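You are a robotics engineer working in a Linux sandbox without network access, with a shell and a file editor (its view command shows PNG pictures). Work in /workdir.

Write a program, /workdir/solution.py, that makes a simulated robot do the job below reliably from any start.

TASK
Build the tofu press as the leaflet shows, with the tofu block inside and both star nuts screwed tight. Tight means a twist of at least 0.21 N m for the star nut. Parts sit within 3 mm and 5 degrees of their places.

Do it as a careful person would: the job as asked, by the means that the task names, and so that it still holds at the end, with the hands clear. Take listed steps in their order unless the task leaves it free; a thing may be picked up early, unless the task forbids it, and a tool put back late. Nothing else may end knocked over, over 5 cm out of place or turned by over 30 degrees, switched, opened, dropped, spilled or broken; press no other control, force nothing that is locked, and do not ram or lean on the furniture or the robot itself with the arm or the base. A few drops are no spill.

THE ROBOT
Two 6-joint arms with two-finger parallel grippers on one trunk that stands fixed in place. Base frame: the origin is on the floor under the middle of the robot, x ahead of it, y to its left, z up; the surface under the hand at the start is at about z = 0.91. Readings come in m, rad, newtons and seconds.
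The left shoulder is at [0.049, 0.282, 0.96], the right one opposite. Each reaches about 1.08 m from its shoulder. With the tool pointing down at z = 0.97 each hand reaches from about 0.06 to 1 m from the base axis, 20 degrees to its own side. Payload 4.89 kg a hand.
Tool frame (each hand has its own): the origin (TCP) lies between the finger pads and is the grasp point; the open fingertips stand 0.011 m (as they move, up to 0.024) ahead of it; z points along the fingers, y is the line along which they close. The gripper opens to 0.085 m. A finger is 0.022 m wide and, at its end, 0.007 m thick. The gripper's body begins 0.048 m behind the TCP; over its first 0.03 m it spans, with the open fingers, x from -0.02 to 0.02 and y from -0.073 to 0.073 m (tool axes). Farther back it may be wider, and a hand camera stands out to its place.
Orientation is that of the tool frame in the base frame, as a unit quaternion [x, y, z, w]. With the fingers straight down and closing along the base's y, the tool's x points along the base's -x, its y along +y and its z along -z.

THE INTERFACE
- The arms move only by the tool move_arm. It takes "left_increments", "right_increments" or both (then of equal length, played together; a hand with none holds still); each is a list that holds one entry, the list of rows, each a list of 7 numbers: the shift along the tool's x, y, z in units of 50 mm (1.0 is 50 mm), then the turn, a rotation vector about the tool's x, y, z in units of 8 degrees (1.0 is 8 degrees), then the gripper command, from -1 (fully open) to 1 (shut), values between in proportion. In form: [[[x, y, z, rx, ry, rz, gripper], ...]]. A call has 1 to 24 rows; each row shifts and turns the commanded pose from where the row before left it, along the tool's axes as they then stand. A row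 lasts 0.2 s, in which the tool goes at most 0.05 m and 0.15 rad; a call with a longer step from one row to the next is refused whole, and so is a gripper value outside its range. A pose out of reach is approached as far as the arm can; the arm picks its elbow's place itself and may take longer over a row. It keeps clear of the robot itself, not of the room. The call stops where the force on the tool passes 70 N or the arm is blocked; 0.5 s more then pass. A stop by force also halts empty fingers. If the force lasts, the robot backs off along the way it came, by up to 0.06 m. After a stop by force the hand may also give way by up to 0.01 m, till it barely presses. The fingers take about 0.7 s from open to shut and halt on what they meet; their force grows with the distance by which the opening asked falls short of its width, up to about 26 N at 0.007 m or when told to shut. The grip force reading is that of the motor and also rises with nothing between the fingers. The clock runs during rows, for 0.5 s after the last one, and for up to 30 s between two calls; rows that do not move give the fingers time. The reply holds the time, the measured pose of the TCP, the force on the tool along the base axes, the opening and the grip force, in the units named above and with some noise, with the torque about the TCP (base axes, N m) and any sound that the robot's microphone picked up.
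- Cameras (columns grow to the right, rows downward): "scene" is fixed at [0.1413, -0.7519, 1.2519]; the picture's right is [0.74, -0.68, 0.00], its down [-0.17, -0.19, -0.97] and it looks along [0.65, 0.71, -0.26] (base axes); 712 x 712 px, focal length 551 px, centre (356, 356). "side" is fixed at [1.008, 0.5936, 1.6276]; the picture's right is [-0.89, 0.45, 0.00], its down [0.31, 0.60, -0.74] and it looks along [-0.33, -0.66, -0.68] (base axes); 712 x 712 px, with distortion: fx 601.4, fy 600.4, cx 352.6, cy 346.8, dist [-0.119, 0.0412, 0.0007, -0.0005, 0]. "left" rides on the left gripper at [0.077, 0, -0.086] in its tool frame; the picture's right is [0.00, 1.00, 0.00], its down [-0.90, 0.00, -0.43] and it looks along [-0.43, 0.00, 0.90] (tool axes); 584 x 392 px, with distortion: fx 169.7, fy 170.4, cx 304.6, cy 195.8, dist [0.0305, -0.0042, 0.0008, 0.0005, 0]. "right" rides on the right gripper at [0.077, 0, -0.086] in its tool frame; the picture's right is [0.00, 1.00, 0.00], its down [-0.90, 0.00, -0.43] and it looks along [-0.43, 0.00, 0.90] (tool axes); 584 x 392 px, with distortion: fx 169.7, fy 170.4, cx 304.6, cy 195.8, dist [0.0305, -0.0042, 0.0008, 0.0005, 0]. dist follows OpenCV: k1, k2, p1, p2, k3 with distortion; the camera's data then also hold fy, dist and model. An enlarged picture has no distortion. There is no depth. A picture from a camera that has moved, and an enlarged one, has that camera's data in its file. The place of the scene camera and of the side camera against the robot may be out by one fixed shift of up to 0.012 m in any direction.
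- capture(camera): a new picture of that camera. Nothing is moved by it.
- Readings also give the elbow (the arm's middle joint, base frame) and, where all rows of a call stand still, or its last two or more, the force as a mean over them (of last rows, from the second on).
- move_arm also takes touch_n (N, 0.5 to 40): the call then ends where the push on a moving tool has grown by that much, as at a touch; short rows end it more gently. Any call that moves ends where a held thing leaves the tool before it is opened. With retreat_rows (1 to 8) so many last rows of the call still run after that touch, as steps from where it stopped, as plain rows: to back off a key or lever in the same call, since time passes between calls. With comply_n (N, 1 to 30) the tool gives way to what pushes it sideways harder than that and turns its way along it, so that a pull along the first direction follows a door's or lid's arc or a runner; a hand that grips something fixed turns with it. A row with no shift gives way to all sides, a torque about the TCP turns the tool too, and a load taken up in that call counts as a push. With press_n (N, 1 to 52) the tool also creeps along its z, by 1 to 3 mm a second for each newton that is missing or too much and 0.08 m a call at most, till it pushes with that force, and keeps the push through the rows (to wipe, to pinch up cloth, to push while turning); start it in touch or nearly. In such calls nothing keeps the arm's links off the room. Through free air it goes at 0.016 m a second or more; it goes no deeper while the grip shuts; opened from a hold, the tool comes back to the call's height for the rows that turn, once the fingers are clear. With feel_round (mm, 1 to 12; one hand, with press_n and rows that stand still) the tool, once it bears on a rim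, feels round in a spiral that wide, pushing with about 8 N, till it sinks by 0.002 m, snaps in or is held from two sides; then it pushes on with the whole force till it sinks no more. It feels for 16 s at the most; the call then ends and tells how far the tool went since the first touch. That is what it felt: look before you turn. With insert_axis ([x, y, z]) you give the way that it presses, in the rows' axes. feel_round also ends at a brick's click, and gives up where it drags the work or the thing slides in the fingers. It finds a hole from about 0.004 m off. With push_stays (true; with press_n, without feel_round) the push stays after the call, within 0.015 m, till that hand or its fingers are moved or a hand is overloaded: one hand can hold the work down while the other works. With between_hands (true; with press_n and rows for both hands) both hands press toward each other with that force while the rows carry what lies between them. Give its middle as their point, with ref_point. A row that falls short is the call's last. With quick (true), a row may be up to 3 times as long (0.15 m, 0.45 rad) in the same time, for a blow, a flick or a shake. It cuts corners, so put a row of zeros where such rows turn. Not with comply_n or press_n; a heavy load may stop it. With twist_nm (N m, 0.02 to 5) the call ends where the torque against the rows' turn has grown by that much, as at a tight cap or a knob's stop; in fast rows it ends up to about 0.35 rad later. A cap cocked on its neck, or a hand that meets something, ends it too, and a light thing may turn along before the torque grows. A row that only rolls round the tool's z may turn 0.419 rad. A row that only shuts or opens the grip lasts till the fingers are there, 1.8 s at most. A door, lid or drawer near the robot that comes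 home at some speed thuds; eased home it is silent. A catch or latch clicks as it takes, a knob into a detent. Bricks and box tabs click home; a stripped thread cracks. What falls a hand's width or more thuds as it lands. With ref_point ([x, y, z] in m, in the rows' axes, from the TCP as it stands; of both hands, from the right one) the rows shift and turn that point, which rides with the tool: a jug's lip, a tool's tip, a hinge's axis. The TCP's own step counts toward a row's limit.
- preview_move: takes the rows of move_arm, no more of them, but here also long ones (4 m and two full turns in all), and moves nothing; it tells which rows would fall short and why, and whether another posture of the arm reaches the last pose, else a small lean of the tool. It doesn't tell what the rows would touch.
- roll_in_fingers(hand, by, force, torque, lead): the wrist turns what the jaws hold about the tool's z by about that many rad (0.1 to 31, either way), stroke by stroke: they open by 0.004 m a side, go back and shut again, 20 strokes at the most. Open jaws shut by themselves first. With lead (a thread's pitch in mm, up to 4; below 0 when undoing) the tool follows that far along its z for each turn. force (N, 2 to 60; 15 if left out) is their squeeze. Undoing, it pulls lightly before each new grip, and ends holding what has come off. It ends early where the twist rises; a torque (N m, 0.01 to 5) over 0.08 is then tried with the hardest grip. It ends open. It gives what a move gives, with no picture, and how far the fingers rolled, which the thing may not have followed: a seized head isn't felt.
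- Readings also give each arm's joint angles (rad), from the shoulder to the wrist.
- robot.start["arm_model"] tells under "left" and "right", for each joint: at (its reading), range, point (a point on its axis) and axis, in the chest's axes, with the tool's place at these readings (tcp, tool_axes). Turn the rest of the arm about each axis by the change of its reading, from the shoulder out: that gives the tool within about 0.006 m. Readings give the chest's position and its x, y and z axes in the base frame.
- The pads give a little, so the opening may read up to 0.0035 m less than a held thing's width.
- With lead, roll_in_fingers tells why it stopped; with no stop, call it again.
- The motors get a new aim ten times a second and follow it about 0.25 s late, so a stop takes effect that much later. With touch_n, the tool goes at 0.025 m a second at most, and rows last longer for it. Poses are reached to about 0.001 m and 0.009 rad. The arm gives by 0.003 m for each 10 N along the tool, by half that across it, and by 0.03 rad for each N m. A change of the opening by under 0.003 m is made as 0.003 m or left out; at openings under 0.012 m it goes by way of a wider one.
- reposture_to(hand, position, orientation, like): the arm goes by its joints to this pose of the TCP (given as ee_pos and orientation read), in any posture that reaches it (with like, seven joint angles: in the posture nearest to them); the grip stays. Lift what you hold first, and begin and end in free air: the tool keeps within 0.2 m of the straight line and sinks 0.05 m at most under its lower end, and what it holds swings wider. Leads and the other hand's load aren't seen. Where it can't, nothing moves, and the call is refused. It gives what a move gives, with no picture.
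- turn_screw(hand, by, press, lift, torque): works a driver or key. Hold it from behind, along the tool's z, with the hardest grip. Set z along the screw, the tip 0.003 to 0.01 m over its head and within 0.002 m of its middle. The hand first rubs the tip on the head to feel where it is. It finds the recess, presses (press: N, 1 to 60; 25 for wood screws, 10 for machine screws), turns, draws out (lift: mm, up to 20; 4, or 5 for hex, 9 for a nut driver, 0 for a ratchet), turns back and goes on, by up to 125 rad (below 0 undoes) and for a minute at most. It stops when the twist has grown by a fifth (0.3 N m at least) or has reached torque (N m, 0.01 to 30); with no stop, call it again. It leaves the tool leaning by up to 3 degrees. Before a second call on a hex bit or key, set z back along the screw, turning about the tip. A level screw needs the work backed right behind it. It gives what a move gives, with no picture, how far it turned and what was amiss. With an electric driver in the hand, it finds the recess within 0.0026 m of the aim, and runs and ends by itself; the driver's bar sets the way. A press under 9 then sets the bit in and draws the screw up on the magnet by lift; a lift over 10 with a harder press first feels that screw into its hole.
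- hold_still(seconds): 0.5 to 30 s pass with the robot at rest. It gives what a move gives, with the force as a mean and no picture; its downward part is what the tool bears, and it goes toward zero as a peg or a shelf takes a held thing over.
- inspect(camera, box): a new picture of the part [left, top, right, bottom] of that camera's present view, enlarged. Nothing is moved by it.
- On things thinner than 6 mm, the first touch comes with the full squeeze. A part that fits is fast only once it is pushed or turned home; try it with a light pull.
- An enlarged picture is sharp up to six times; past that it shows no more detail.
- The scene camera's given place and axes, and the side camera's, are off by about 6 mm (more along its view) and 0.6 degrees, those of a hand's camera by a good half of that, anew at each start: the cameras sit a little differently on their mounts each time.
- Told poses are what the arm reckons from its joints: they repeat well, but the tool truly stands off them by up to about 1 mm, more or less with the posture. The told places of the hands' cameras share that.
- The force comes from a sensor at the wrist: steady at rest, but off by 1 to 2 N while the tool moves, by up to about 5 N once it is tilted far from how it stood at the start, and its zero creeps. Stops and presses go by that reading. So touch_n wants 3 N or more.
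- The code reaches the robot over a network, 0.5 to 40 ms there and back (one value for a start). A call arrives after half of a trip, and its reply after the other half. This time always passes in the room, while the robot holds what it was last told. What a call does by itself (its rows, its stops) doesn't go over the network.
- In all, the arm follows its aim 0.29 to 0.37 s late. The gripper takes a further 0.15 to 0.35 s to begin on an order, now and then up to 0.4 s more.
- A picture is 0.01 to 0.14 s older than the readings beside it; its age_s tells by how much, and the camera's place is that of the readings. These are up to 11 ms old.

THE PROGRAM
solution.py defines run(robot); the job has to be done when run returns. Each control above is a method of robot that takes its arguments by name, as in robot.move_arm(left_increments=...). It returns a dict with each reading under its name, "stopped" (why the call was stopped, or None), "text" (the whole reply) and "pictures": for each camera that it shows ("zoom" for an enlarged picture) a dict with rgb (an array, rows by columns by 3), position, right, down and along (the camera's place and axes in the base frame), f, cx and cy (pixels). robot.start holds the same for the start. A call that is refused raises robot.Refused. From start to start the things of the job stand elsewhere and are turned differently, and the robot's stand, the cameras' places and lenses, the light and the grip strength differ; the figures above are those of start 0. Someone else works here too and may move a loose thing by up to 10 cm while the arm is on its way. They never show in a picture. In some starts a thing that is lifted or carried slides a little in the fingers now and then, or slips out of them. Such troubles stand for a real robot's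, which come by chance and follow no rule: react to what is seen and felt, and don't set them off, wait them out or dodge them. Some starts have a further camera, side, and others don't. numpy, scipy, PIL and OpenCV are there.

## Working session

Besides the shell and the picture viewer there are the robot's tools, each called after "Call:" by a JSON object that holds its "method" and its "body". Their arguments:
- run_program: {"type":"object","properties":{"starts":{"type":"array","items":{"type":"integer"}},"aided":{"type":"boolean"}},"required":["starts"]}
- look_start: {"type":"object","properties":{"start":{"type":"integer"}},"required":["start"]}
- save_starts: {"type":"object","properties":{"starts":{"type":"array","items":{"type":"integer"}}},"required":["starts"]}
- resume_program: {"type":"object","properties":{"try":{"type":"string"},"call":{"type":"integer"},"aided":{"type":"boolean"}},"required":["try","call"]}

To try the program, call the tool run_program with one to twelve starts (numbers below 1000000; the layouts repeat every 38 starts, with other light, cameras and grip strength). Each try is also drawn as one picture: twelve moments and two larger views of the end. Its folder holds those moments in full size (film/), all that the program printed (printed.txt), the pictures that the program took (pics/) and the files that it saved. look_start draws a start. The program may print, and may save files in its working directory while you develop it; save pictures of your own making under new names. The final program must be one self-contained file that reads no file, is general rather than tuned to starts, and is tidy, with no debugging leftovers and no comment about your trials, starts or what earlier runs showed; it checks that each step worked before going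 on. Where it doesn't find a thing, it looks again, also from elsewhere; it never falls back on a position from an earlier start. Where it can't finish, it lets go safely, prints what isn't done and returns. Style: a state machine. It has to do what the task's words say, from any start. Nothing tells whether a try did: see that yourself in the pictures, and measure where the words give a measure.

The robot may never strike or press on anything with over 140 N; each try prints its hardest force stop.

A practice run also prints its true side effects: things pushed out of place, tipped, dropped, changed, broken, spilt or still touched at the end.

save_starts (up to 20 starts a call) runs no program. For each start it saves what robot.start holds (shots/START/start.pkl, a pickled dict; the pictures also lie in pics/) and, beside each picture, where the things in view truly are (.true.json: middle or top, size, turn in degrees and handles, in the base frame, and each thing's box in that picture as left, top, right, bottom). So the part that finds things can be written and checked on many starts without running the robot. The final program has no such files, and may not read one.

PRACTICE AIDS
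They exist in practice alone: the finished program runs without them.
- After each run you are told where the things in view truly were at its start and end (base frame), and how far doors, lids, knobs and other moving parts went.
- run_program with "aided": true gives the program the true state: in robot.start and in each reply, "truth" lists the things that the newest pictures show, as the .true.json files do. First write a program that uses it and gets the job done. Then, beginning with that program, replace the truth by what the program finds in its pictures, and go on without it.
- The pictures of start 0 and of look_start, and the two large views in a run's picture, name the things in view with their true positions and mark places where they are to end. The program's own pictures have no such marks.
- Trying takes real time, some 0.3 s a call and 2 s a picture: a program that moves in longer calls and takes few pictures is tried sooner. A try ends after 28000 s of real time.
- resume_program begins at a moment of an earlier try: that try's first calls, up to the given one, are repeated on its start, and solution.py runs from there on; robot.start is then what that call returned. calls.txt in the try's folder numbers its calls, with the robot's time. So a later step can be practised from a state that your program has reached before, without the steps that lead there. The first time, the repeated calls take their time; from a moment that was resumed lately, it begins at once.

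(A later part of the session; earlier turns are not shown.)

```bash
cd /workdir && cat src/a_geometry.py src/b_parts.py
```

```text
import collections
import enum
import itertools
import math

import cv2
import numpy as np
from scipy import ndimage
from scipy.optimize import least_squares
from scipy.spatial.transform import Rotation

MM = 1e-3
DEG = math.pi / 180
UP = np.array([0.0, 0.0, 1.0])


# ---------------------------------------------------------------------------
# Poses are 4 x 4 matrices
# ---------------------------------------------------------------------------

def pose(position=(0, 0, 0), rotation=np.eye(3)):
    T = np.eye(4)
    T[:3, :3] = rotation
    T[:3, 3] = position
    return T


def shift(x=0.0, y=0.0, z=0.0):
    return pose((x, y, z))


def turn(x=0.0, y=0.0, z=0.0):
    return pose(rotation=Rotation.from_rotvec([x, y, z]).as_matrix())


def twist(v):
    return shift(*v[:3]) @ turn(*v[3:])


def untwist(T):
    return np.r_[T[:3, 3], Rotation.from_matrix(T[:3, :3]).as_rotvec()]


def inv(T):
    return pose(-T[:3, :3].T @ T[:3, 3], T[:3, :3].T)


def apply(T, points):
    return np.asarray(points) @ T[:3, :3].T + T[:3, 3]


def about(point, move):
    """A move along the base axes that turns about the given point."""
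    return shift(*point) @ move @ shift(*-np.asarray(point))


def heading(T):
    return math.atan2(T[1, 0], T[0, 0])


def wrap(angle, period=2 * math.pi):
    return (angle + period / 2) % period - period / 2


def unit(v):
    v = np.asarray(v, float)
    return v / np.maximum(np.linalg.norm(v, axis=-1, keepdims=True), 1e-12)


def norm(v):
    return float(np.linalg.norm(v))


# ---------------------------------------------------------------------------
# Edge models
# ---------------------------------------------------------------------------

def rounded(length, width, radius, steps=4):
    """Anticlockwise outline of a rectangle with round corners."""
    points = []
    for k, (sx, sy) in enumerate([(1, 1), (-1, 1), (-1, -1), (1, -1)]):
        for a in (np.linspace(0, 90, steps + 1) if radius else [0]):
            a = (a + 90 * k) * DEG
            points.append([sx * (length / 2 - radius) + radius * math.cos(a),
                           sy * (width / 2 - radius) + radius * math.sin(a)])
    return np.array(points)


def circle(radius, count=24):
    a = np.arange(count) * 2 * math.pi / count
    return np.c_[np.cos(a), np.sin(a)] * np.reshape(radius, (-1, 1))


class Shape:
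    """Points along a part's edges and the boxes that its bulk fills. Built in mm, kept in m."""

    def __init__(self, spacing=2.5):
        self.spacing = spacing
        self.samples = np.zeros((0, 14))
        self.boxes = []

    point = property(lambda self: self.samples[:, 0:3])
    tangent = property(lambda self: self.samples[:, 3:6])
    face_a = property(lambda self: self.samples[:, 6:9])
    face_b = property(lambda self: self.samples[:, 9:12])
    convex = property(lambda self: self.samples[:, 12] > 0)
    span = property(lambda self: self.samples[:, 13])

    def prism(self, outline, bottom, top, chamfer=0.0, frame=np.eye(4), hole=False, rims=(True, True)):
        """Add the edges of an outline drawn from bottom to top, its rims chamfered."""
        ring = np.c_[outline, np.zeros(len(outline))][::-1 if hole else 1]
        out = np.cross(unit(np.roll(ring, -1, 0) - ring), UP)
        before = np.roll(out, 1, 0)
        inner = ring - chamfer * (out + before) / (1 + (out * before).sum(1))[:, None]
        rows = []

        def edge(p, q, a, b, convex, count):
            along = (np.arange(count)[:, None] + 0.5) / count
            rest = np.r_[unit(q - p), a, b, convex, norm(q - p) / count * MM]
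            rows.append(np.c_[(p + along * (q - p)) * MM, np.tile(rest, (count, 1))])

        for i in range(len(ring)):
            j = (i + 1) % len(ring)
            count = max(1, round(norm(ring[j] - ring[i]) / self.spacing))
            for z, sense, shown in ((bottom, -1, rims[0]), (top, 1, rims[1])):
                cap = sense * UP
                if not shown:
                    edge(ring[i] + z * UP, ring[j] + z * UP, out[i], -cap, False, count)
                elif chamfer:
                    bevel = unit(out[i] + cap)
                    low = z * UP - chamfer * cap
                    edge(inner[i] + z * UP, inner[j] + z * UP, cap, bevel, True, count)
                    edge(ring[i] + low, ring[j] + low, bevel, out[i], True, count)
                else:
                    edge(ring[i] + z * UP, ring[j] + z * UP, cap, out[i], True, count)
            edge(ring[i] + (bottom + chamfer) * UP, ring[i] + (top - chamfer) * UP, before[i], out[i],
                 np.cross(before[i], out[i])[2] > 0, max(1, round((top - bottom) / self.spacing)))
        self._add(np.vstack(rows), frame)
        return self

    def bulk(self, xs, ys, zs, frame=np.eye(4)):
        """Add a box that hides what lies behind it."""
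        low, high = np.sort(np.array([xs, ys, zs], float), 1).T * MM
        self.boxes.append((frame @ shift(*(low + high) / 2), (high - low) / 2))
        return self

    def column(self, radius, zs, frame=np.eye(4)):
        """Add the bulk of an upright cylinder."""
        side = (-0.68 * radius, 0.68 * radius)
        return self.bulk(side, side, zs, frame).bulk(side, side, zs, frame @ turn(z=math.pi / 4))

    def join(self, other, frame):
        """Add another shape, standing at the given pose."""
        self._add(other.samples.copy(), frame)
        self.boxes += [(frame @ T, half) for T, half in other.boxes]
        return self

    def _add(self, rows, frame):
        for k in range(0, 12, 3):
            rows[:, k:k + 3] = rows[:, k:k + 3] @ frame[:3, :3].T
        rows[:, :3] += frame[:3, 3]
        self.samples = np.vstack([self.samples, rows])

    def boxes_at(self, T):
        return [(T @ B, half) for B, half in self.boxes]


def hidden(points, eye, boxes):
    """Which points have a box between them and the eye."""
    result = np.zeros(len(points), bool)
    for T, half in boxes:
        origin = (eye - T[:3, 3]) @ T[:3, :3]
        ray = (points - eye) @ T[:3, :3]
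        ray[np.abs(ray) < 1e-9] = 1e-9
        a, b = (-half - origin) / ray, (half - origin) / ray
        enter, leave = np.minimum(a, b).max(1), np.maximum(a, b).min(1)
        result |= (0 < enter) & (enter < leave) & (enter < 0.997)
    return result


def clearance(points, boxes):
    """The least distance from any of the points to any of the boxes; below zero one lies inside."""
    least = np.inf
    for T, half in boxes if len(points) else []:
        out = np.abs((points - T[:3, 3]) @ T[:3, :3]) - half
        least = min(least, (np.linalg.norm(np.maximum(out, 0), axis=1) + np.minimum(out.max(1), 0)).min())
    return least


def lattice(boxes, steps=(-1, 1)):
    """Points spread through each box, by default its corners."""
    spread = np.array(list(itertools.product(steps, repeat=3)))
    return np.vstack([apply(T, spread * half) for T, half in boxes] or [np.zeros((0, 3))])
from a_geometry import *  # build:drop


# ---------------------------------------------------------------------------
# The kit. Each part's frame lies in the middle of its underside, x along its length.
# ---------------------------------------------------------------------------

COUNTER = 0.91
DECK, GROOVE_FLOOR, GROOVE_Y, WALL_TOP = 20, 14, 34, 70
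POST_X, SHOULDER, STUD_TOP = 86, 94, 114
NOTCH_X, NOTCH_DEPTH, SLOT = 50.4, 25, 10.8
RACK_FLOOR, DISH_FLOOR = 5, 5
RACK_SLOTS = {"long board": (22, 66), "short board": (-22, -66)}


def base_shape():
    shape = Shape().prism(rounded(212, 116, 6), 3, DECK, 1)
    shape.bulk((-103, 103), (-57, 57), (0, GROOVE_FLOOR - 1)).bulk((-103, 103), (-28, 28), (0, DECK - 0.6))
    for side in (-1, 1):
        groove = rounded(136.8, SLOT, 0) + [0, side * GROOVE_Y]
        shape.prism(groove, GROOVE_FLOOR, DECK, 1, hole=True, rims=(False, True))
        shape.bulk((-103, 103), (side * 40, side * 57), (0, DECK - 0.6))
        shape.bulk((side * 69, side * 105), (-55, 55), (0, DECK - 0.6))
        post = shift(side * POST_X * MM)
        for radius, bottom, top in ((9, DECK, SHOULDER), (4, SHOULDER, STUD_TOP)):
            shape.prism(circle(radius), bottom, top, 0.8, post, rims=(False, True))
            shape.column(radius, (bottom, top - 0.6), post)
    return shape


def rack_shape():
    shape = Shape().prism(rounded(154, 164, 6), 1, 13, 1).bulk((-75, 75), (-80, 80), (0, 12.4))
    for name, length in (("long board", 140), ("short board", 108)):
        for y in RACK_SLOTS[name]:
            shape.prism(rounded(length, 11, 0) + [0, y], RACK_FLOOR, 13, 1, hole=True, rims=(False, True))
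    return shape


def board_shape(length, height, notch, notches_up):
    end, a, b, low = length / 2, notch - SLOT / 2, notch + SLOT / 2, height - NOTCH_DEPTH
    half = np.array([(end, 0), (end, height), (b + 1.2, height), (b, height - 1.2), (b, low),
                     (a, low), (a, height - 1.2), (a - 1.2, height)])
    frame = turn(x=math.pi / 2) if notches_up else shift(z=height * MM) @ turn(x=-math.pi / 2)
    shape = Shape().prism(np.vstack([half, half[::-1] * [-1, 1]]), -5, 5, 1, frame)
    for left, right, top in ((-end, end, low), (-a, a, height), (b, end, height), (-end, -b, height)):
        shape.bulk((left + 0.9, right - 0.9), (0.9, top - 1), (-4.1, 4.1), frame)
    return shape


def grid_shape():
    shape = Shape().prism(rounded(88, 55, 2, 2), 0, 9, 1).bulk((-43, 43), (-26.5, 26.5), (1.2, 7.8))
    for x in range(-30, 31, 15):
        shape.prism(rounded(4, 38, 0) + [x, 0], 0, 9, 1, hole=True)
    return shape


def tofu_shape(width=52):
    shape = Shape().prism(rounded(84, width, 2, 2), 0, 33, 1.2)
    return shape.bulk((-41, 41), (1 - width / 2, width / 2 - 1), (1, 32))


def lid_shape():
    shape = Shape().prism(rounded(88, 55, 2, 2), 0, 10, 1).bulk((-43, 43), (-26.5, 26.5), (0.6, 9.4))
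    shape.prism(rounded(52, 22, 1.5, 2), 10, 31, 1, rims=(False, True))
    return shape.bulk((-25.3, 25.3), (-10.3, 10.3), (10, 30.3))


def bar_shape():
    shape = Shape().prism(rounded(204, 26, 8), 0, 14, 1.2).bulk((-99, 99), (-12, 12), (1.3, 12.7))
    for side in (-1, 1):
        shape.prism(circle(4.7, 16) + [side * POST_X, 0], 0, 14, 1.2, hole=True)
    return shape


def nut_shape():
    """A six-lobed knob on a boss; two of its flats face along y."""
    lobes = 15.6 + 1.63 * np.cos(np.arange(48) * math.pi / 4)
    shape = Shape().prism(circle(lobes, 48), 10, 23, 1).prism(circle(9), 0, 10)
    return shape.column(14, (10.6, 22.4)).column(9, (0, 10))


Grip = collections.namedtuple("Grip", "width height offsets tilts squeeze", defaults=((0,), (0,), 0))


class Kind:
    """A sort of part: its looks, the turn after which it looks the same, and how it is held and built in.

    A grip tells the width between the pads, the fingertips' height on the part, the offsets along it and the
    tilts of the hand, the best first, and the opening to shut to. The entry is the height on the base at which
    the part begins to go in, and the play is how far it may be off there.
    """

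    def __init__(self, name, shape, colours, period=math.pi, grip=None, seats=(), entry=0, play=0):
        self.name, self.shape, self.colours, self.period, self.grip = name, shape, colours, period, grip
        self.seats = [shift(x * MM, y * MM, z * MM) @ turn(z=yaw * DEG) for x, y, z, yaw in seats]
        self.entry, self.play = entry * MM, play * MM
        self.size = shape.point.max(0) * [2, 2, 1]
        self.turns = [turn(z=k * period) for k in range(round(2 * math.pi / period))]


BASE = Kind("base", base_shape(), ["brown"], grip=Grip(18, 72, (-POST_X,), (0, 15, 30)))
RACK = Kind("rack", rack_shape(), ["brown", "orange", "yellow"], 2 * math.pi)
LONG = Kind("long board", board_shape(136, 56, NOTCH_X, True), ["orange"],
            grip=Grip(10, 32, (0, -12, 12, -24), (20, 10, 30, 0, 38, -12)),
            seats=[(0, y, GROOVE_FLOOR, 0) for y in (-GROOVE_Y, GROOVE_Y)], entry=DECK, play=0.4)
SHORT = Kind("short board", board_shape(104, 50, GROOVE_Y, False), ["yellow"],
             grip=Grip(10, 36, (-2.5, 0), (30, 25, 35)),
             seats=[(x, 0, DECK, 90) for x in (-NOTCH_X, NOTCH_X)], entry=WALL_TOP, play=0.4)
GRID = Kind("drain grid", grid_shape(), ["orange"], grip=Grip(55, 3.5, (0, -8), (0, 8, -8)),
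            seats=[(0, 0, DECK, 0)], entry=WALL_TOP, play=1.0)
TOFU = Kind("tofu", tofu_shape(), ["white"], grip=Grip(52, 21, (0, -8), (0, 10, -10, 20), 44.5),
            seats=[(0, 0, 29, 0)], entry=WALL_TOP, play=2.0)
LID = Kind("lid", lid_shape(), ["orange", "yellow"], grip=Grip(22, 15, (0, -8), (0, 10, -10, 20)),
           seats=[(0, 0, 62, 0)], entry=WALL_TOP, play=1.0)
BAR = Kind("bar", bar_shape(), ["yellow"], grip=Grip(26, 3.5, (0, -10), (0, 10, -10)),
           seats=[(0, 0, SHOULDER, 0)], entry=STUD_TOP, play=0.6)
NUT = Kind("star nut", nut_shape(), ["red"], math.pi / 3, grip=Grip(29.7, 9),
           seats=[(x, 0, 108, 0) for x in (-POST_X, POST_X)], entry=STUD_TOP, play=0.8)
LEAFLET = [LONG, LONG, SHORT, SHORT, GRID, TOFU, LID, BAR, NUT, NUT]
```

```bash
cd /workdir && cat src/c_vision.py
```

```text
from b_parts import *  # build:drop


# ---------------------------------------------------------------------------
# Finding edge models in pictures
# ---------------------------------------------------------------------------

# Ranges of lightness, chroma and hue in CIE Lab, and how softly each range ends.
COLOURS = {"red": ((20, 75), (36, 99), (10, 41)),
           "brown": ((20, 62), (17, 35), (36, 57)),
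           "orange": ((30, 88), (28, 60), (49, 69)),
           "yellow": ((45, 100), (24, 55), (64, 112)),
           "white": ((70, 100), (0, 17), (-180, 180))}
COLOUR_MARGIN = (20, 9, 9)
WORKSPACE = np.array([[0.12, -0.7], [1.2, 0.7]])

# How far a pose may be off its guess: shifts along x, y, z and turns about them.
FLAT = np.array([20 * MM, 20 * MM, 0, 0, 0, 10 * DEG])
LOOSE = np.array([20 * MM, 20 * MM, 6 * MM, 4 * DEG, 4 * DEG, 10 * DEG])
IN_PLANE, UPRIGHT = (0, 1, 5), (0, 2, 4)


def likeness(lab, colours):
    """How well Lab values fit any of the named colours, from 0 to 1."""
    values = (lab[..., 0], np.hypot(lab[..., 1], lab[..., 2]), np.degrees(np.arctan2(lab[..., 2], lab[..., 1])))
    return np.max([np.prod([np.clip(1 + np.minimum(v - low, high - v) / margin, 0, 1)
                            for v, (low, high), margin in zip(values, COLOURS[name], COLOUR_MARGIN)], 0)
                   for name in colours], 0).astype(np.float32)


class View:
    """An undistorted picture, its camera's pose and the boxes of the hand that stands in its way."""

    def __init__(self, picture, camera, blinds=()):
        lab = cv2.cvtColor(np.asarray(picture["rgb"], np.float32) / 255, cv2.COLOR_RGB2Lab)
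        self.lab = cv2.GaussianBlur(lab, (0, 0), 0.7)
        self.size = np.array(lab.shape[1::-1])
        self.f, self.centre = picture["f"], np.array([picture["cx"], picture["cy"]]) - 0.5
        self.camera, self.blinds = camera, list(blinds)

    eye = property(lambda self: self.camera[:3, 3])

    def project(self, points):
        local = apply(inv(self.camera), points)
        return local[..., :2] / np.maximum(local[..., 2:], 1e-3) * self.f + self.centre

    def frames(self, points):
        pixels = self.project(points)
        return ((pixels > 3) & (pixels < self.size - 4)).all(-1)

    def sees(self, points, boxes):
        return self.frames(points) & ~hidden(points, self.eye, self.blinds + list(boxes))

    def sample(self, pixels, method=cv2.INTER_LINEAR):
        pixels = pixels.astype(np.float32)
        return cv2.remap(self.lab, pixels[..., 0], pixels[..., 1], method, borderMode=cv2.BORDER_REPLICATE)

    def tint(self, shape, T, boxes, colours):
        """How much of a shape's bulk shows one of the colours."""
        points = lattice(shape.boxes_at(T), (-0.6, 0, 0.6))
        points = points[self.sees(points, boxes)]
        return float(likeness(self.sample(self.project(points)[None]), colours).mean()) if len(points) else 0.0


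def edges_across(view, pixels, along, across, width):
    """The places and strengths of the strongest edges on a line across each pixel."""
    steps = np.arange(-2 * width, 2 * width + 1) / 2
    line = pixels[:, None] + steps[:, None] * across[:, None]
    profile = sum(view.sample(line + k * along[:, None], cv2.INTER_CUBIC) for k in (-0.4, -0.2, 0, 0.2, 0.4)) / 5
    slope = np.linalg.norm(profile[:, 2:] - profile[:, :-2], axis=2)
    slope *= 50 / np.clip(profile[:, 1:-1, 0], 25, 50)
    before, middle, after = slope[:, :-2], slope[:, 1:-1], slope[:, 2:]
    peak = middle * ((middle > before) & (middle >= after) & (middle > 0.8))
    place = steps[2:-2] + 0.25 * (before - after) / np.minimum(before - 2 * middle + after, -1e-6)
    best = np.argsort(-peak, axis=1)[:, :max(4, width // 3)]
    peak = np.take_along_axis(peak, best, 1)
    return np.take_along_axis(place, best, 1), peak ** 2 / (peak ** 2 + 2.5 ** 2)


class Trace:
    """The edges that some views show across each visible edge point of a shape."""

    def __init__(self, views, shape, T, boxes, reach):
        self.whole = 0.0
        found = [self._follow(view, shape, T, boxes, reach) for view in views]
        self.points, self.weight, self.pixel, self.lever = (np.concatenate([f[k] for f in found]) for k in range(4))
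        peaks = max(f[4].shape[1] for f in found)
        self.offset, self.strength = (np.vstack([np.pad(f[k], ((0, 0), (0, peaks - f[k].shape[1]))) for f in found])
                                      for k in (4, 5))

    def _follow(self, view, shape, T, boxes, reach):
        toward = unit(apply(inv(T), view.eye) - shape.point)
        a, b = (toward * shape.face_a).sum(1), (toward * shape.face_b).sum(1)
        outline = (a * b < 0) & shape.convex
        crease = (a > 0.05) & (b > 0.05) & ((shape.face_a * shape.face_b).sum(1) < 0.8)
        index = np.flatnonzero(outline | crease)
        index = index[~hidden(apply(T, shape.point[index]), view.eye, shape.boxes_at(T))]
        weight = np.where(outline, 1.0, 0.4) * shape.span / (2.5 * MM)
        self.whole += weight[index].sum()
        index = index[view.sees(apply(T, shape.point[index]), boxes)]
        points = apply(T, shape.point[index])
        pixels, local = view.project(points), apply(inv(view.camera), points)
        along = view.project(points + shape.tangent[index] @ T[:3, :3].T * MM) - pixels
        across = unit(along)[:, ::-1] * [1, -1]
        pixel = local[:, 2] / view.f
        lever = np.c_[across, -(across * local[:, :2]).sum(1) / local[:, 2]] @ view.camera[:3, :3].T
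        place = strength = np.zeros((0, 1))
        if len(index):
            along = unit(along) * np.maximum(np.linalg.norm(along, axis=1) * shape.span[index] / MM, 3)[:, None]
            place, strength = edges_across(view, pixels, along, across, min(int(reach / np.median(pixel)) + 5, 150))
        return points, weight[index], pixel, lever, place * pixel[:, None], strength

    def jacobian(self, frame):
        """How far each point moves across its edge as the shape shifts and turns in the frame."""
        lever = self.lever @ frame[:3, :3]
        return np.c_[lever, np.cross(apply(inv(frame), self.points), lever)]

    def match(self, moved, gate):
        """For each point, moved across its edge by so much: the way to the best edge near it, and its worth."""
        error = self.offset - moved[:, None]
        worth = self.strength * np.exp(-0.5 * (error / np.maximum(gate, 0.8 * self.pixel)[:, None]) ** 2)
        best = np.arange(len(moved)), worth.argmax(1)
        return error[best], worth[best]

    def sweep(self, frame, axes, reach):
        """The best of all moves along three axes of the frame that shift no point by much more than the reach."""
        J = self.jacobian(frame)[:, axes]
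        cell = max(reach / 9, 0.35 * MM, 0.7 * np.median(self.pixel))
        count = math.ceil(reach / cell)
        scale = cell / np.where(np.array(axes) < 3, 1.0, np.maximum(np.percentile(np.abs(J), 90, axis=0), 5 * MM))
        moves = np.array(list(itertools.product(range(-count, count + 1), repeat=3)), float)
        bins = np.arange(-4 * count, 4 * count + 1) * cell / 2
        ridge = np.array([self.match(np.full(len(J), place), 0.7 * cell)[1] for place in bins]).T
        ridge = (ridge * self.weight[:, None]).astype(np.float32)
        some = slice(None, None, 1 + len(J) // 500)
        column = np.rint((moves * scale) @ J[some].T / (cell / 2)).astype(int) + 4 * count
        score = ridge[some][np.arange(column.shape[1]), column.clip(0, len(bins) - 1)].sum(1)
        score *= 1 - 0.04 * (moves ** 2).sum(1) / count ** 2
        move = np.zeros(6)
        move[list(axes)] = moves[score.argmax()] * scale
        return move, cell


Fit = collections.namedtuple("Fit", "pose support seen information")


def fit(views, shape, T, boxes=(), reach=6 * MM, sigma=FLAT, pivot=np.eye(4), axes=IN_PLANE):
    """Move a shape from its guessed pose till its edges lie on those of the views.

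    The freedoms are counted in the pivot frame, given in the shape's own. Tells the pose, the share of the
    visible edges that the views bear out, the share that is visible, and the information on the freedoms.
    """
    start = frame = T @ pivot
    prior = 1 / np.maximum(sigma, 1e-6) ** 2
    gate = reach / 2
    for stage in range(4):
        trace = Trace(views, shape, frame @ inv(pivot), boxes, 1.5 * reach if stage == 0 else 3 * gate)
        if len(trace.weight) < 12:
            return Fit(T, 0.0, 0.0, np.zeros((6, 6)))
        move = np.zeros(6)
        if stage == 0 and reach > 1.2 * MM:
            move, gate = trace.sweep(frame, axes, reach)
        J, drift = trace.jacobian(frame), untwist(inv(start) @ frame)
        for _ in range(4):
            error, worth = trace.match(J @ move, gate)
            weight = worth * trace.weight / np.maximum(0.6 * MM, 1.5 * trace.pixel) ** 2
            information = J.T @ (J * weight[:, None])
            move += np.linalg.solve(information + np.diag(prior), J.T @ (weight * error) - prior * (drift + move))
        frame = frame @ twist(move)
        gate = max(0.55 * gate, 0.25 * MM)
    worth = trace.match(J @ move, 0.35 * MM)[1]
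    return Fit(frame @ inv(pivot), float(np.average(worth, weights=trace.weight)),
               trace.weight.sum() / trace.whole, information)


def top_outline(shape, rest):
    """The height at which a resting shape has most of its upward edges, and which points lie there."""
    points, R = apply(rest, shape.point), rest[:3, :3]
    upward = (np.maximum(shape.face_a @ R[2], shape.face_b @ R[2]) > 0.95) & shape.convex
    heights = points[upward, 2]
    level = max(np.unique(heights.round(3)), key=lambda z: shape.span[upward][np.abs(heights - z) < MM].sum())
    return level, upward & (np.abs(points[:, 2] - level) < MM)


def candidates(view, shape, rest, colours, period, count):
    """Poses on the counter at which the top outline and colour of a resting shape suit the picture best."""
    level, chosen = top_outline(shape, rest)
    outline, tangent = apply(rest, shape.point[chosen])[:, :2], shape.tangent[chosen] @ rest[:2, :3].T
    radius = np.linalg.norm(outline, axis=1).max()
    cell = np.clip(radius / 30, 2 * MM, 3.5 * MM)
    xs, ys = (np.arange(low, high, cell) for low, high in WORKSPACE.T)
    ground = np.dstack([*np.meshgrid(xs, ys), np.full((len(ys), len(xs)), level)])
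    framed = view.frames(ground)
    if framed.sum() < 100:
        return []
    window = ndimage.find_objects(framed.astype(int))[0]
    ground, framed = ground[window], framed[window]
    plan = cv2.GaussianBlur(view.sample(view.project(ground)), (0, 0), 0.6)
    dy, dx = np.gradient(plan, axis=(0, 1))
    energy = (dx * dx + dy * dy).sum(2) + 3.0 ** 2
    layers = [cv2.GaussianBlur((layer.sum(2) / energy * framed).astype(np.float32), (0, 0), 0.6)
              for layer in (dy * dy - dx * dx, -2 * dx * dy)] + [likeness(plan, colours) * framed]
    half = math.ceil(radius / cell) + 1
    yaws = np.linspace(0, period, math.ceil(period * radius / (1.5 * cell)), endpoint=False)
    best, best_yaw = np.zeros(framed.shape, np.float32), np.zeros(framed.shape)
    for yaw in yaws:
        spots = np.rint(outline @ turn(z=yaw)[:2, :2].T / cell).astype(np.int32) + half
        angle = 2 * (np.arctan2(tangent[:, 1], tangent[:, 0]) + yaw)
        kernels = np.zeros((3, 2 * half + 1, 2 * half + 1), np.float32)
        for kernel, wave in zip(kernels, (np.cos(angle), np.sin(angle))):
            np.add.at(kernel, (spots[:, 1], spots[:, 0]), wave * shape.span[chosen] / shape.span[chosen].sum())
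        cv2.fillConvexPoly(kernels[2], cv2.convexHull(spots), 1.0)
        kernels[2] /= kernels[2].sum()
        a, b, colour = (cv2.filter2D(layer, -1, kernel, borderType=cv2.BORDER_CONSTANT)
                        for layer, kernel in zip(layers, kernels))
        score = (a + b) * np.minimum(colour + 0.05, 0.8)
        best_yaw[score > best] = yaw
        best = np.maximum(best, score)
    rows, columns = np.nonzero((best == ndimage.maximum_filter(best, 9)) & (best > 0.08))
    order = np.argsort(-best[rows, columns])[:count]
    return [shift(*ground[r, c, :2]) @ turn(z=best_yaw[r, c]) @ rest for r, c in zip(rows[order], columns[order])]
```

```bash
cd /workdir && cat src/d_arm.py src/e_scene.py
```

```text
from b_parts import *  # build:drop


# ---------------------------------------------------------------------------
# The arms
# ---------------------------------------------------------------------------

OPENING = 85 * MM
ROW_TIME = 0.2
ROW_SHIFT = 50 * MM
ROW_TURN = 8 * DEG
MAX_ROWS = 24
FAST, CARRY, SLOW, CREEP = 0.22, 0.14, 0.025, 0.008
TOUCH = 5
HEADROOM = COUNTER + 0.16
TRANSIT = HEADROOM + 0.06


class Trouble(Exception):
    """A step did not come out as it should."""


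def downward(azimuth, tilt=0.0):
    """A tool pointing down with its x along the azimuth, the fingers leaning that way by the tilt."""
    return turn(z=azimuth) @ turn(x=math.pi) @ turn(y=tilt)


def fingertip(gap):
    """How far the fingertips stand ahead of the TCP at this opening."""
    return math.sqrt(0.0575 ** 2 - (gap / 2 - 0.0057) ** 2) - 0.033


def hand_shape(gap):
    """The bulk of the fingers, their links, the palm and the cameras in the tool frame."""
    shape = Shape()
    h, tip = gap / 2 / MM, fingertip(gap) / MM
    heel, knuckle = (h + 7, tip - 44), (h + 25, tip - 50.5)
    elbow = np.array([55, -63]) + gap / OPENING * np.array([7, -24])
    links = [((h + 8, tip - 15), (h + 14, tip - 46), 13.5), ((12.7, -77), heel, 19.5),
             (knuckle, elbow, 13.5), (elbow, (30.6, -83), 13.5)]
    for side in (turn(), turn(z=math.pi)):
        shape.bulk((-11, 11), (h, h + 7.5), (tip - 38, tip), side)
        for start, end, depth in links:
            y, z = np.subtract(end, start)
            frame = side @ shift(0, start[0] * MM, start[1] * MM) @ turn(x=math.atan2(z, y))
            shape.bulk((-depth, depth), (-5, math.hypot(y, z) + 5), (-6.5, 6.5), frame)
    shape.bulk((-30, 30), (-42.5, 42.5), (-100, -65)).bulk((30, 40), (-20, 20), (-100, -65))
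    shape.bulk((-40, 40), (-42.5, 42.5), (-260, -100))
    return shape.bulk((-60, -35), (-22, 22), (-110, -70)).bulk((35, 100), (-22, 22), (-115, -72))


def angle_about(axis, a, b):
    return math.atan2(np.cross(a, b) @ axis, a @ b - (a @ axis) * (b @ axis))


class Kinematics:
    """Closed-form joint angles of one arm, in the posture that it starts in."""

    def __init__(self, model, chest):
        used = [0, 1, 3, 4, 5, 6]
        self.start = np.array(model["at"])[used]
        self.range = np.array(model["range"])[used]
        self.point = np.array(model["point"])[used] + chest
        self.axis = unit(np.array(model["axis"])[used])
        self.tool = np.array(model["tool_axes"]).T
        self.hand = (model["tcp"] + chest - self.point[4]) @ self.tool[:, 2]
        self.offset = (self.point[4] - self.point[0]) @ self.axis[1]
        self.link = (self.point[5] - self.point[4]) @ self.axis[4]
        self.upper, self.fore = (v - self.axis[1] * (v @ self.axis[1])
                                 for v in np.diff(self.point[1:4], axis=0))
        self.branch = np.sign(np.cross(self.tool[:, 2], self.axis[1]) @ self.axis[4])

    def _wrist(self, T):
        wrist = T[:3, 3] - self.hand * T[:3, 2] - self.point[0]
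        swing = math.atan2(wrist[1], wrist[0]) - math.asin(np.clip(self.offset / norm(wrist[:2]), -1, 1))
        normal = np.array([-math.sin(swing), math.cos(swing), 0.0])
        fifth = self.branch * unit(np.cross(T[:3, 2], normal))
        wrist = wrist - self.link * fifth
        return wrist - normal * (wrist @ normal), normal, fifth

    def slack(self, T):
        """How much farther the arm could stretch at this pose; below zero it is out of reach."""
        return norm(self.upper) + norm(self.fore) - norm(self._wrist(T)[0])

    def joints(self, T):
        wrist, normal, fifth = self._wrist(T)
        a, b = norm(self.upper), norm(self.fore)
        d = min(norm(wrist), a + b)
        rise = math.acos(np.clip((a * a + d * d - b * b) / (2 * a * d), -1, 1))
        upper = a * Rotation.from_rotvec(-rise * normal).apply(unit(wrist))
        pairs = [(self.axis[1], normal), (self.upper, upper), (self.fore, wrist - upper),
                 (self.axis[4], fifth), (self.tool[:, 2], T[:3, 2]), (self.tool[:, 0], T[:3, 0])]
        R, change = np.eye(3), []
        for axis, (was, wanted) in zip(self.axis, pairs):
            change.append(angle_about(R @ axis, R @ was, wanted))
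            R = R @ turn(*axis * change[-1])[:3, :3]
        middle = self.range.mean(1)
        return middle + wrap(self.start + change - middle)

    def allows(self, T, slack=8 * MM):
        q = self.joints(T)
        room = np.minimum(q - self.range[:, 0], self.range[:, 1] - q)
        return self.slack(T) > slack and room.min() > 0.1 and abs(math.sin(q[4])) > 0.3

    def roll(self, T):
        """The last joint's angle, counted about the tool's z."""
        return self.joints(T)[5] * np.sign(self.axis[5] @ self.tool[:, 2])


class Arm:
    """Moves one arm along straight lines and keeps its latest readings."""

    def __init__(self, robot, side):
        self.robot, self.side = robot, side
        self.reading = robot.start
        self.kinematics = Kinematics(robot.start["arm_model"][side], np.array(robot.start["chest position"]))
        self.shoulder = self.kinematics.point[0]
        self.aim = self.pose
        self.opening = OPENING

    def read(self, name):
        return np.array(self.reading[f"{self.side}_{name}"])

    @property
    def pose(self):
        return pose(self.read("ee_pos"), Rotation.from_quat(self.read("orientation")).as_matrix())

    @property
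    def gap(self):
        return float(self.read("finger_gap"))

    def within_reach(self, T, slack=10 * MM):
        """The pose, drawn toward the shoulder as far as the arm needs."""
        for _ in range(3):
            lack = max(0.0, slack - self.kinematics.slack(T))
            T = shift(*unit((self.shoulder - T[:3, 3])[:2]) * lack * 1.05) @ T
        return T

    def path(self, start, goal, speed, spin=0.68):
        """Poses one row apart on the way to the goal; the wrist rolls the way that its joint allows."""
        kinematics = self.kinematics
        line = goal[:3, 3] - start[:3, 3]
        axis = np.cross(start[:3, 2], goal[:3, 2])
        lean = unit(axis) * math.atan2(norm(axis), start[:3, 2] @ goal[:3, 2])

        def leaning(s):
            return pose(start[:3, 3] + s * line, turn(*s * lean)[:3, :3] @ start[:3, :3])

        rolls = np.unwrap([kinematics.roll(leaning(s)) for s in np.linspace(0, 1, 5)])
        roll = heading(inv(leaning(1.0)) @ goal)
        roll += 2 * math.pi * round((kinematics.roll(goal) - rolls[-1] - roll) / (2 * math.pi))
        count = math.ceil(max(norm(line) / speed, math.hypot(norm(lean), roll) / spin) / ROW_TIME - 1e-6)
        pace = np.r_[0.4, np.ones(count), 0.4] if count > 1 else np.ones(1)
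        poses = [leaning(s) @ turn(z=s * roll) for s in np.cumsum(pace) / pace.sum()]
        least = min(kinematics.slack(start), kinematics.slack(goal), 10 * MM)
        return [self.within_reach(T, least) for T in poses[:-1]] + [goal]

    def play(self, poses, **options):
        """Send the poses as rows. Tells why the arm stopped early, if it did."""
        grip = 1 - 2 * self.opening / OPENING
        for k in range(0, len(poses), MAX_ROWS):
            rows, aim = [], self.aim
            for T in poses[k:k + MAX_ROWS]:
                step, aim = untwist(inv(aim) @ T), T
                rows.append([*(step[:3] / ROW_SHIFT).tolist(), *(step[3:] / ROW_TURN).tolist(), grip])
            self.reading = self.robot.move_arm(**{f"{self.side}_increments": [rows]}, **options)
            error = untwist(inv(aim) @ self.pose)
            astray = norm(error[:3]) > 10 * MM or norm(error[3:]) > 4 * DEG
            stopped = self.reading["stopped"] or ("the arm fell short" if astray else None)
            self.aim = self.pose if stopped or "press_n" in options else aim
            if stopped:
                return stopped
        return None

    def move(self, *goals, speed=FAST, spin=0.68):
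        """Go through the goals in turn; anything that stops the arm is a trouble."""
        legs = zip((self.aim,) + goals, goals)
        stopped = self.play([T for start, goal in legs for T in self.path(start, goal, speed, spin)])
        if stopped:
            raise Trouble(stopped)

    def feel(self, goal, speed, force=TOUCH):
        """Go toward the goal till something is touched. Tells whether the arm was stopped."""
        return bool(self.play(self.path(self.aim, goal, speed, 0.15), touch_n=force))

    def travel(self, goal, level, speed=FAST):
        """Go up to the level, across, and down to the goal."""
        over = [self.within_reach(shift(z=max(0.0, level - T[2, 3])) @ T) for T in (self.aim, goal)]
        step = untwist(inv(self.aim) @ goal)
        near = norm((goal - self.aim)[:2, 3]) < 20 * MM and norm(step[3:]) < 15 * DEG
        self.move(*([] if near else over), goal, speed=speed)

    def settle(self, goal, points, tolerance):
        """Bring points that ride with the tool to where the goal puts them, as seen from above.

        The arm rounds off steps under a millimetre, so each try steps aside and comes back in one longer step.
        """
        wanted = apply(goal, points)
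        centre = wanted.mean(0)
        lever = np.cross(UP, wanted - centre)[:, :2]
        start, made, needed = self.aim, np.zeros(3), []
        for attempt in range(6):
            miss = (wanted - apply(self.pose, points))[:, :2]
            if np.linalg.norm(miss, axis=1).max() < tolerance * (1 + attempt / 5):
                return
            needed.append(made + np.r_[miss.mean(0), (miss * lever).sum() / (lever ** 2).sum()])
            made = np.median(needed, axis=0)
            aim = about(centre, shift(*made[:2]) @ turn(z=made[2])) @ start
            aside = turn(z=0.3 + 1.7 * attempt) @ shift(5 * MM) @ turn(z=2 * DEG - 0.3 - 1.7 * attempt)
            stopped = self.play([about(centre, aside) @ aim, aim])
            if stopped:
                raise Trouble(stopped)

    def grip(self, opening):
        self.opening = float(np.clip(opening, 0.0, OPENING))
        self.play([self.aim])

    def call(self, control, **arguments):
        """Run one of the robot's own routines with this hand. Tells why it stopped early, if it did."""
        self.reading = getattr(self.robot, control)(hand=self.side, **arguments)
        self.aim, self.opening = self.pose, self.gap
        return self.reading["stopped"]
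from c_vision import *  # build:drop
from d_arm import *  # build:drop


# ---------------------------------------------------------------------------
# What is known of the things on the counter
# ---------------------------------------------------------------------------

class Part:
    """A thing that rests on the counter or rides on a carrier: the base, the rack or an arm."""

    def __init__(self, kind, T, carrier=None):
        self.kind, self.home = kind, T
        self.put(T, carrier)

    def put(self, T, carrier):
        self.carrier = carrier
        self.local = inv(carrier.pose) @ T if carrier else T

    @property
    def pose(self):
        return self.carrier.pose @ self.local if self.carrier else self.local

    @property
    def points(self):
        return apply(self.pose, self.kind.shape.point)


def racked_boards():
    """The boards that a full rack holds, with their poses in it."""
    return [(kind, shift(0, y * MM, RACK_FLOOR * MM)) for kind in (LONG, SHORT) for y in RACK_SLOTS[kind.name]]


def loaded(kind, riders):
    shape = Shape().join(kind.shape, np.eye(4))
    for rider, local in riders:
        shape.join(rider.shape, local)
    return shape


class Scene:
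    """All parts that have been found, and the ways to find them in a view."""

    LEAST_SUPPORT = {BASE: 0.47, RACK: 0.47, GRID: 0.68, LID: 0.58, TOFU: 0.6, BAR: 0.54, NUT: 0.6}

    def __init__(self):
        self.parts = []

    def first(self, kind):
        return next((part for part in self.parts if part.kind is kind), None)

    def riders(self, carrier, kind=None):
        return [part for part in self.parts if part.carrier is carrier and kind in (None, part.kind)]

    def loose(self, kind):
        return [part for part in self.parts
                if part.kind is kind and (part.carrier is None or part.carrier is self.first(RACK))]

    def shape(self, part):
        return loaded(part.kind, [(rider.kind, rider.local) for rider in self.riders(part)])

    def others(self, part):
        return [other for other in self.parts if part is None or part not in (other, other.carrier)]

    def boxes(self, without=None):
        return [box for part in self.others(without) for box in part.kind.shape.boxes_at(part.pose)]

    def points(self, without=None):
        return np.vstack([part.points for part in self.others(without)] or [np.zeros((0, 3))])

    def measure(self, view, part, reach, sigma=FLAT, **options):
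        """Fit a part and its riders to the view, starting from where it is believed to be."""
        return fit(view, self.shape(part), part.pose, self.boxes(part), reach, sigma, **options)

    def scan(self, view, kinds):
        """Look all over the view for these kinds, and move or add the parts that it shows."""
        sightings = []
        for kind in kinds:
            known = self.first(kind) if kind in (BASE, RACK) else None
            shape = self.shape(known) if known else loaded(kind, racked_boards() if kind is RACK else [])
            rest = shift(z=COUNTER + (DISH_FLOOR * MM if kind is TOFU else 0))
            for guess in candidates(view, shape, rest, kind.colours, 2 * math.pi if known else kind.period, 4):
                result = fit(view, shape, guess)
                if (result.support > self.LEAST_SUPPORT[kind] and result.seen > 0.6
                        and view.tint(shape, result.pose, [], kind.colours) > 0.3):
                    sightings.append((result.support, kind, result.pose))
        fresh = []
        for _, kind, T in sorted(sightings, key=lambda sighting: -sighting[0]):
            stale = [part for part in self.loose(kind) if part not in fresh]
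            taken = [box for part in self.parts if part not in stale and part.carrier not in stale
                     for box in part.kind.shape.boxes_at(part.pose)]
            if clearance(lattice(kind.shape.boxes_at(T), (-0.8, -0.4, 0, 0.4, 0.8)), taken) < -MM:
                continue
            nearest = min(stale, key=lambda part: norm((part.pose - T)[:2, 3]), default=None)
            room = sum(part.kind is kind for part in self.parts) < max(1, len(kind.seats))
            if nearest and (not room or norm((nearest.pose - T)[:2, 3]) < 25 * MM):
                nearest.put(T, None)
                fresh.append(nearest)
            elif room:
                fresh.append(self.add(kind, T))
        return fresh

    def add(self, kind, T):
        part = Part(kind, T)
        self.parts.append(part)
        if kind is RACK:
            self.parts += [Part(board, T @ local, part) for board, local in racked_boards()]
        return part


# ---------------------------------------------------------------------------
# The hands' cameras
# ---------------------------------------------------------------------------

def told_pose(picture):
    axes = np.stack([picture["right"], picture["down"], picture["along"]], 1)
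    return pose(picture["position"], Rotation.from_matrix(axes).as_matrix())


class Camera:
    """A hand's camera and what has been learnt of how it truly sits on its mount."""

    MOUNT_ERROR = np.r_[[3 * MM] * 3, [0.4 * DEG] * 3]
    ARM_ERROR = np.r_[[0.3 * MM] * 3, [0.05 * DEG] * 3]

    def __init__(self, arm):
        picture = arm.robot.start["pictures"][arm.side]
        self.arm, self.calibrated = arm, False
        self.nominal = self.mount = inv(arm.pose) @ told_pose(picture)
        self.f, self.centre = picture["f"], np.array([picture["cx"], picture["cy"]])
        self.size = np.array(np.shape(picture["rgb"])[1::-1])

    def look(self, points, margin=8):
        """An enlarged view of those of the points that the hand does not hide."""
        arm, hand = self.arm, hand_shape(self.arm.gap)
        camera = arm.pose @ self.mount
        shown = ~hidden(points, camera[:3, 3], hand.boxes_at(arm.pose))
        local = apply(inv(camera), points[shown] if shown.any() else points)
        pixels = (local[:, :2] / np.maximum(local[:, 2:], 20 * MM) * self.f + self.centre).clip(0, self.size)
        half = np.minimum(np.maximum(np.ptp(pixels, axis=0) / 2 + margin, self.size / 12 + 1), self.size / 2)
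        middle = ((pixels.min(0) + pixels.max(0)) / 2).clip(half, self.size - half)
        box = np.r_[middle - half, middle + half].astype(int).tolist()
        picture = arm.robot.inspect(camera=arm.side, box=box)["pictures"]["zoom"]
        tool = told_pose(picture) @ inv(self.nominal)
        return View(picture, tool @ self.mount, hand.boxes_at(tool))

    def vantage(self, target, distance, azimuth):
        """A tool pose in reach from which the camera looks at the target, as steeply as it can."""
        outward = unit((target - self.arm.shoulder) * [1, 1, 0])
        for lean in np.arange(0, 46, 7.5) * DEG:
            T = turn(*np.cross(outward, UP) * lean) @ downward(azimuth)
            T[:3, 3] = target - T[:3, :3] @ (self.mount[:3, 3] + distance * UP)
            T[2, 3] = max(T[2, 3], TRANSIT)
            if self.arm.kinematics.allows(T, 15 * MM):
                return T
        return None

    def calibrate(self, views, shape, T, boxes):
        """Learn the mount from views of one resting thing. Tells that thing's pose."""
        tools = [view.camera @ inv(self.mount) for view in views]
        for reach in (8 * MM, 2.5 * MM, 1 * MM):
            sightings = []
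            for view, tool in zip(views, tools):
                view.camera = tool @ self.mount
                result = fit(view, shape, T, boxes, reach, LOOSE)
                if result.support > 0.35:
                    spread = np.linalg.inv(result.information + np.diag(LOOSE ** -2)) + np.diag(self.ARM_ERROR ** 2)
                    sightings.append((tool, inv(view.camera) @ result.pose, np.linalg.cholesky(np.linalg.inv(spread))))
            if len(sightings) < 2:
                raise Trouble(f"the {self.arm.side} camera could not be calibrated")

            def solution(p, start=T):
                return self.nominal @ twist(p[:6] * self.MOUNT_ERROR), start @ shift(*p[6:8]) @ turn(z=p[8])

            def residuals(p):
                mount, T = solution(p)
                return np.concatenate([p[:6]] + [untwist(inv(T) @ tool @ mount @ seen) @ root
                                                 for tool, seen, root in sightings])

            self.mount, T = solution(least_squares(residuals, np.zeros(9), x_scale="jac", loss="soft_l1").x)
        self.calibrated = True
        return T
```

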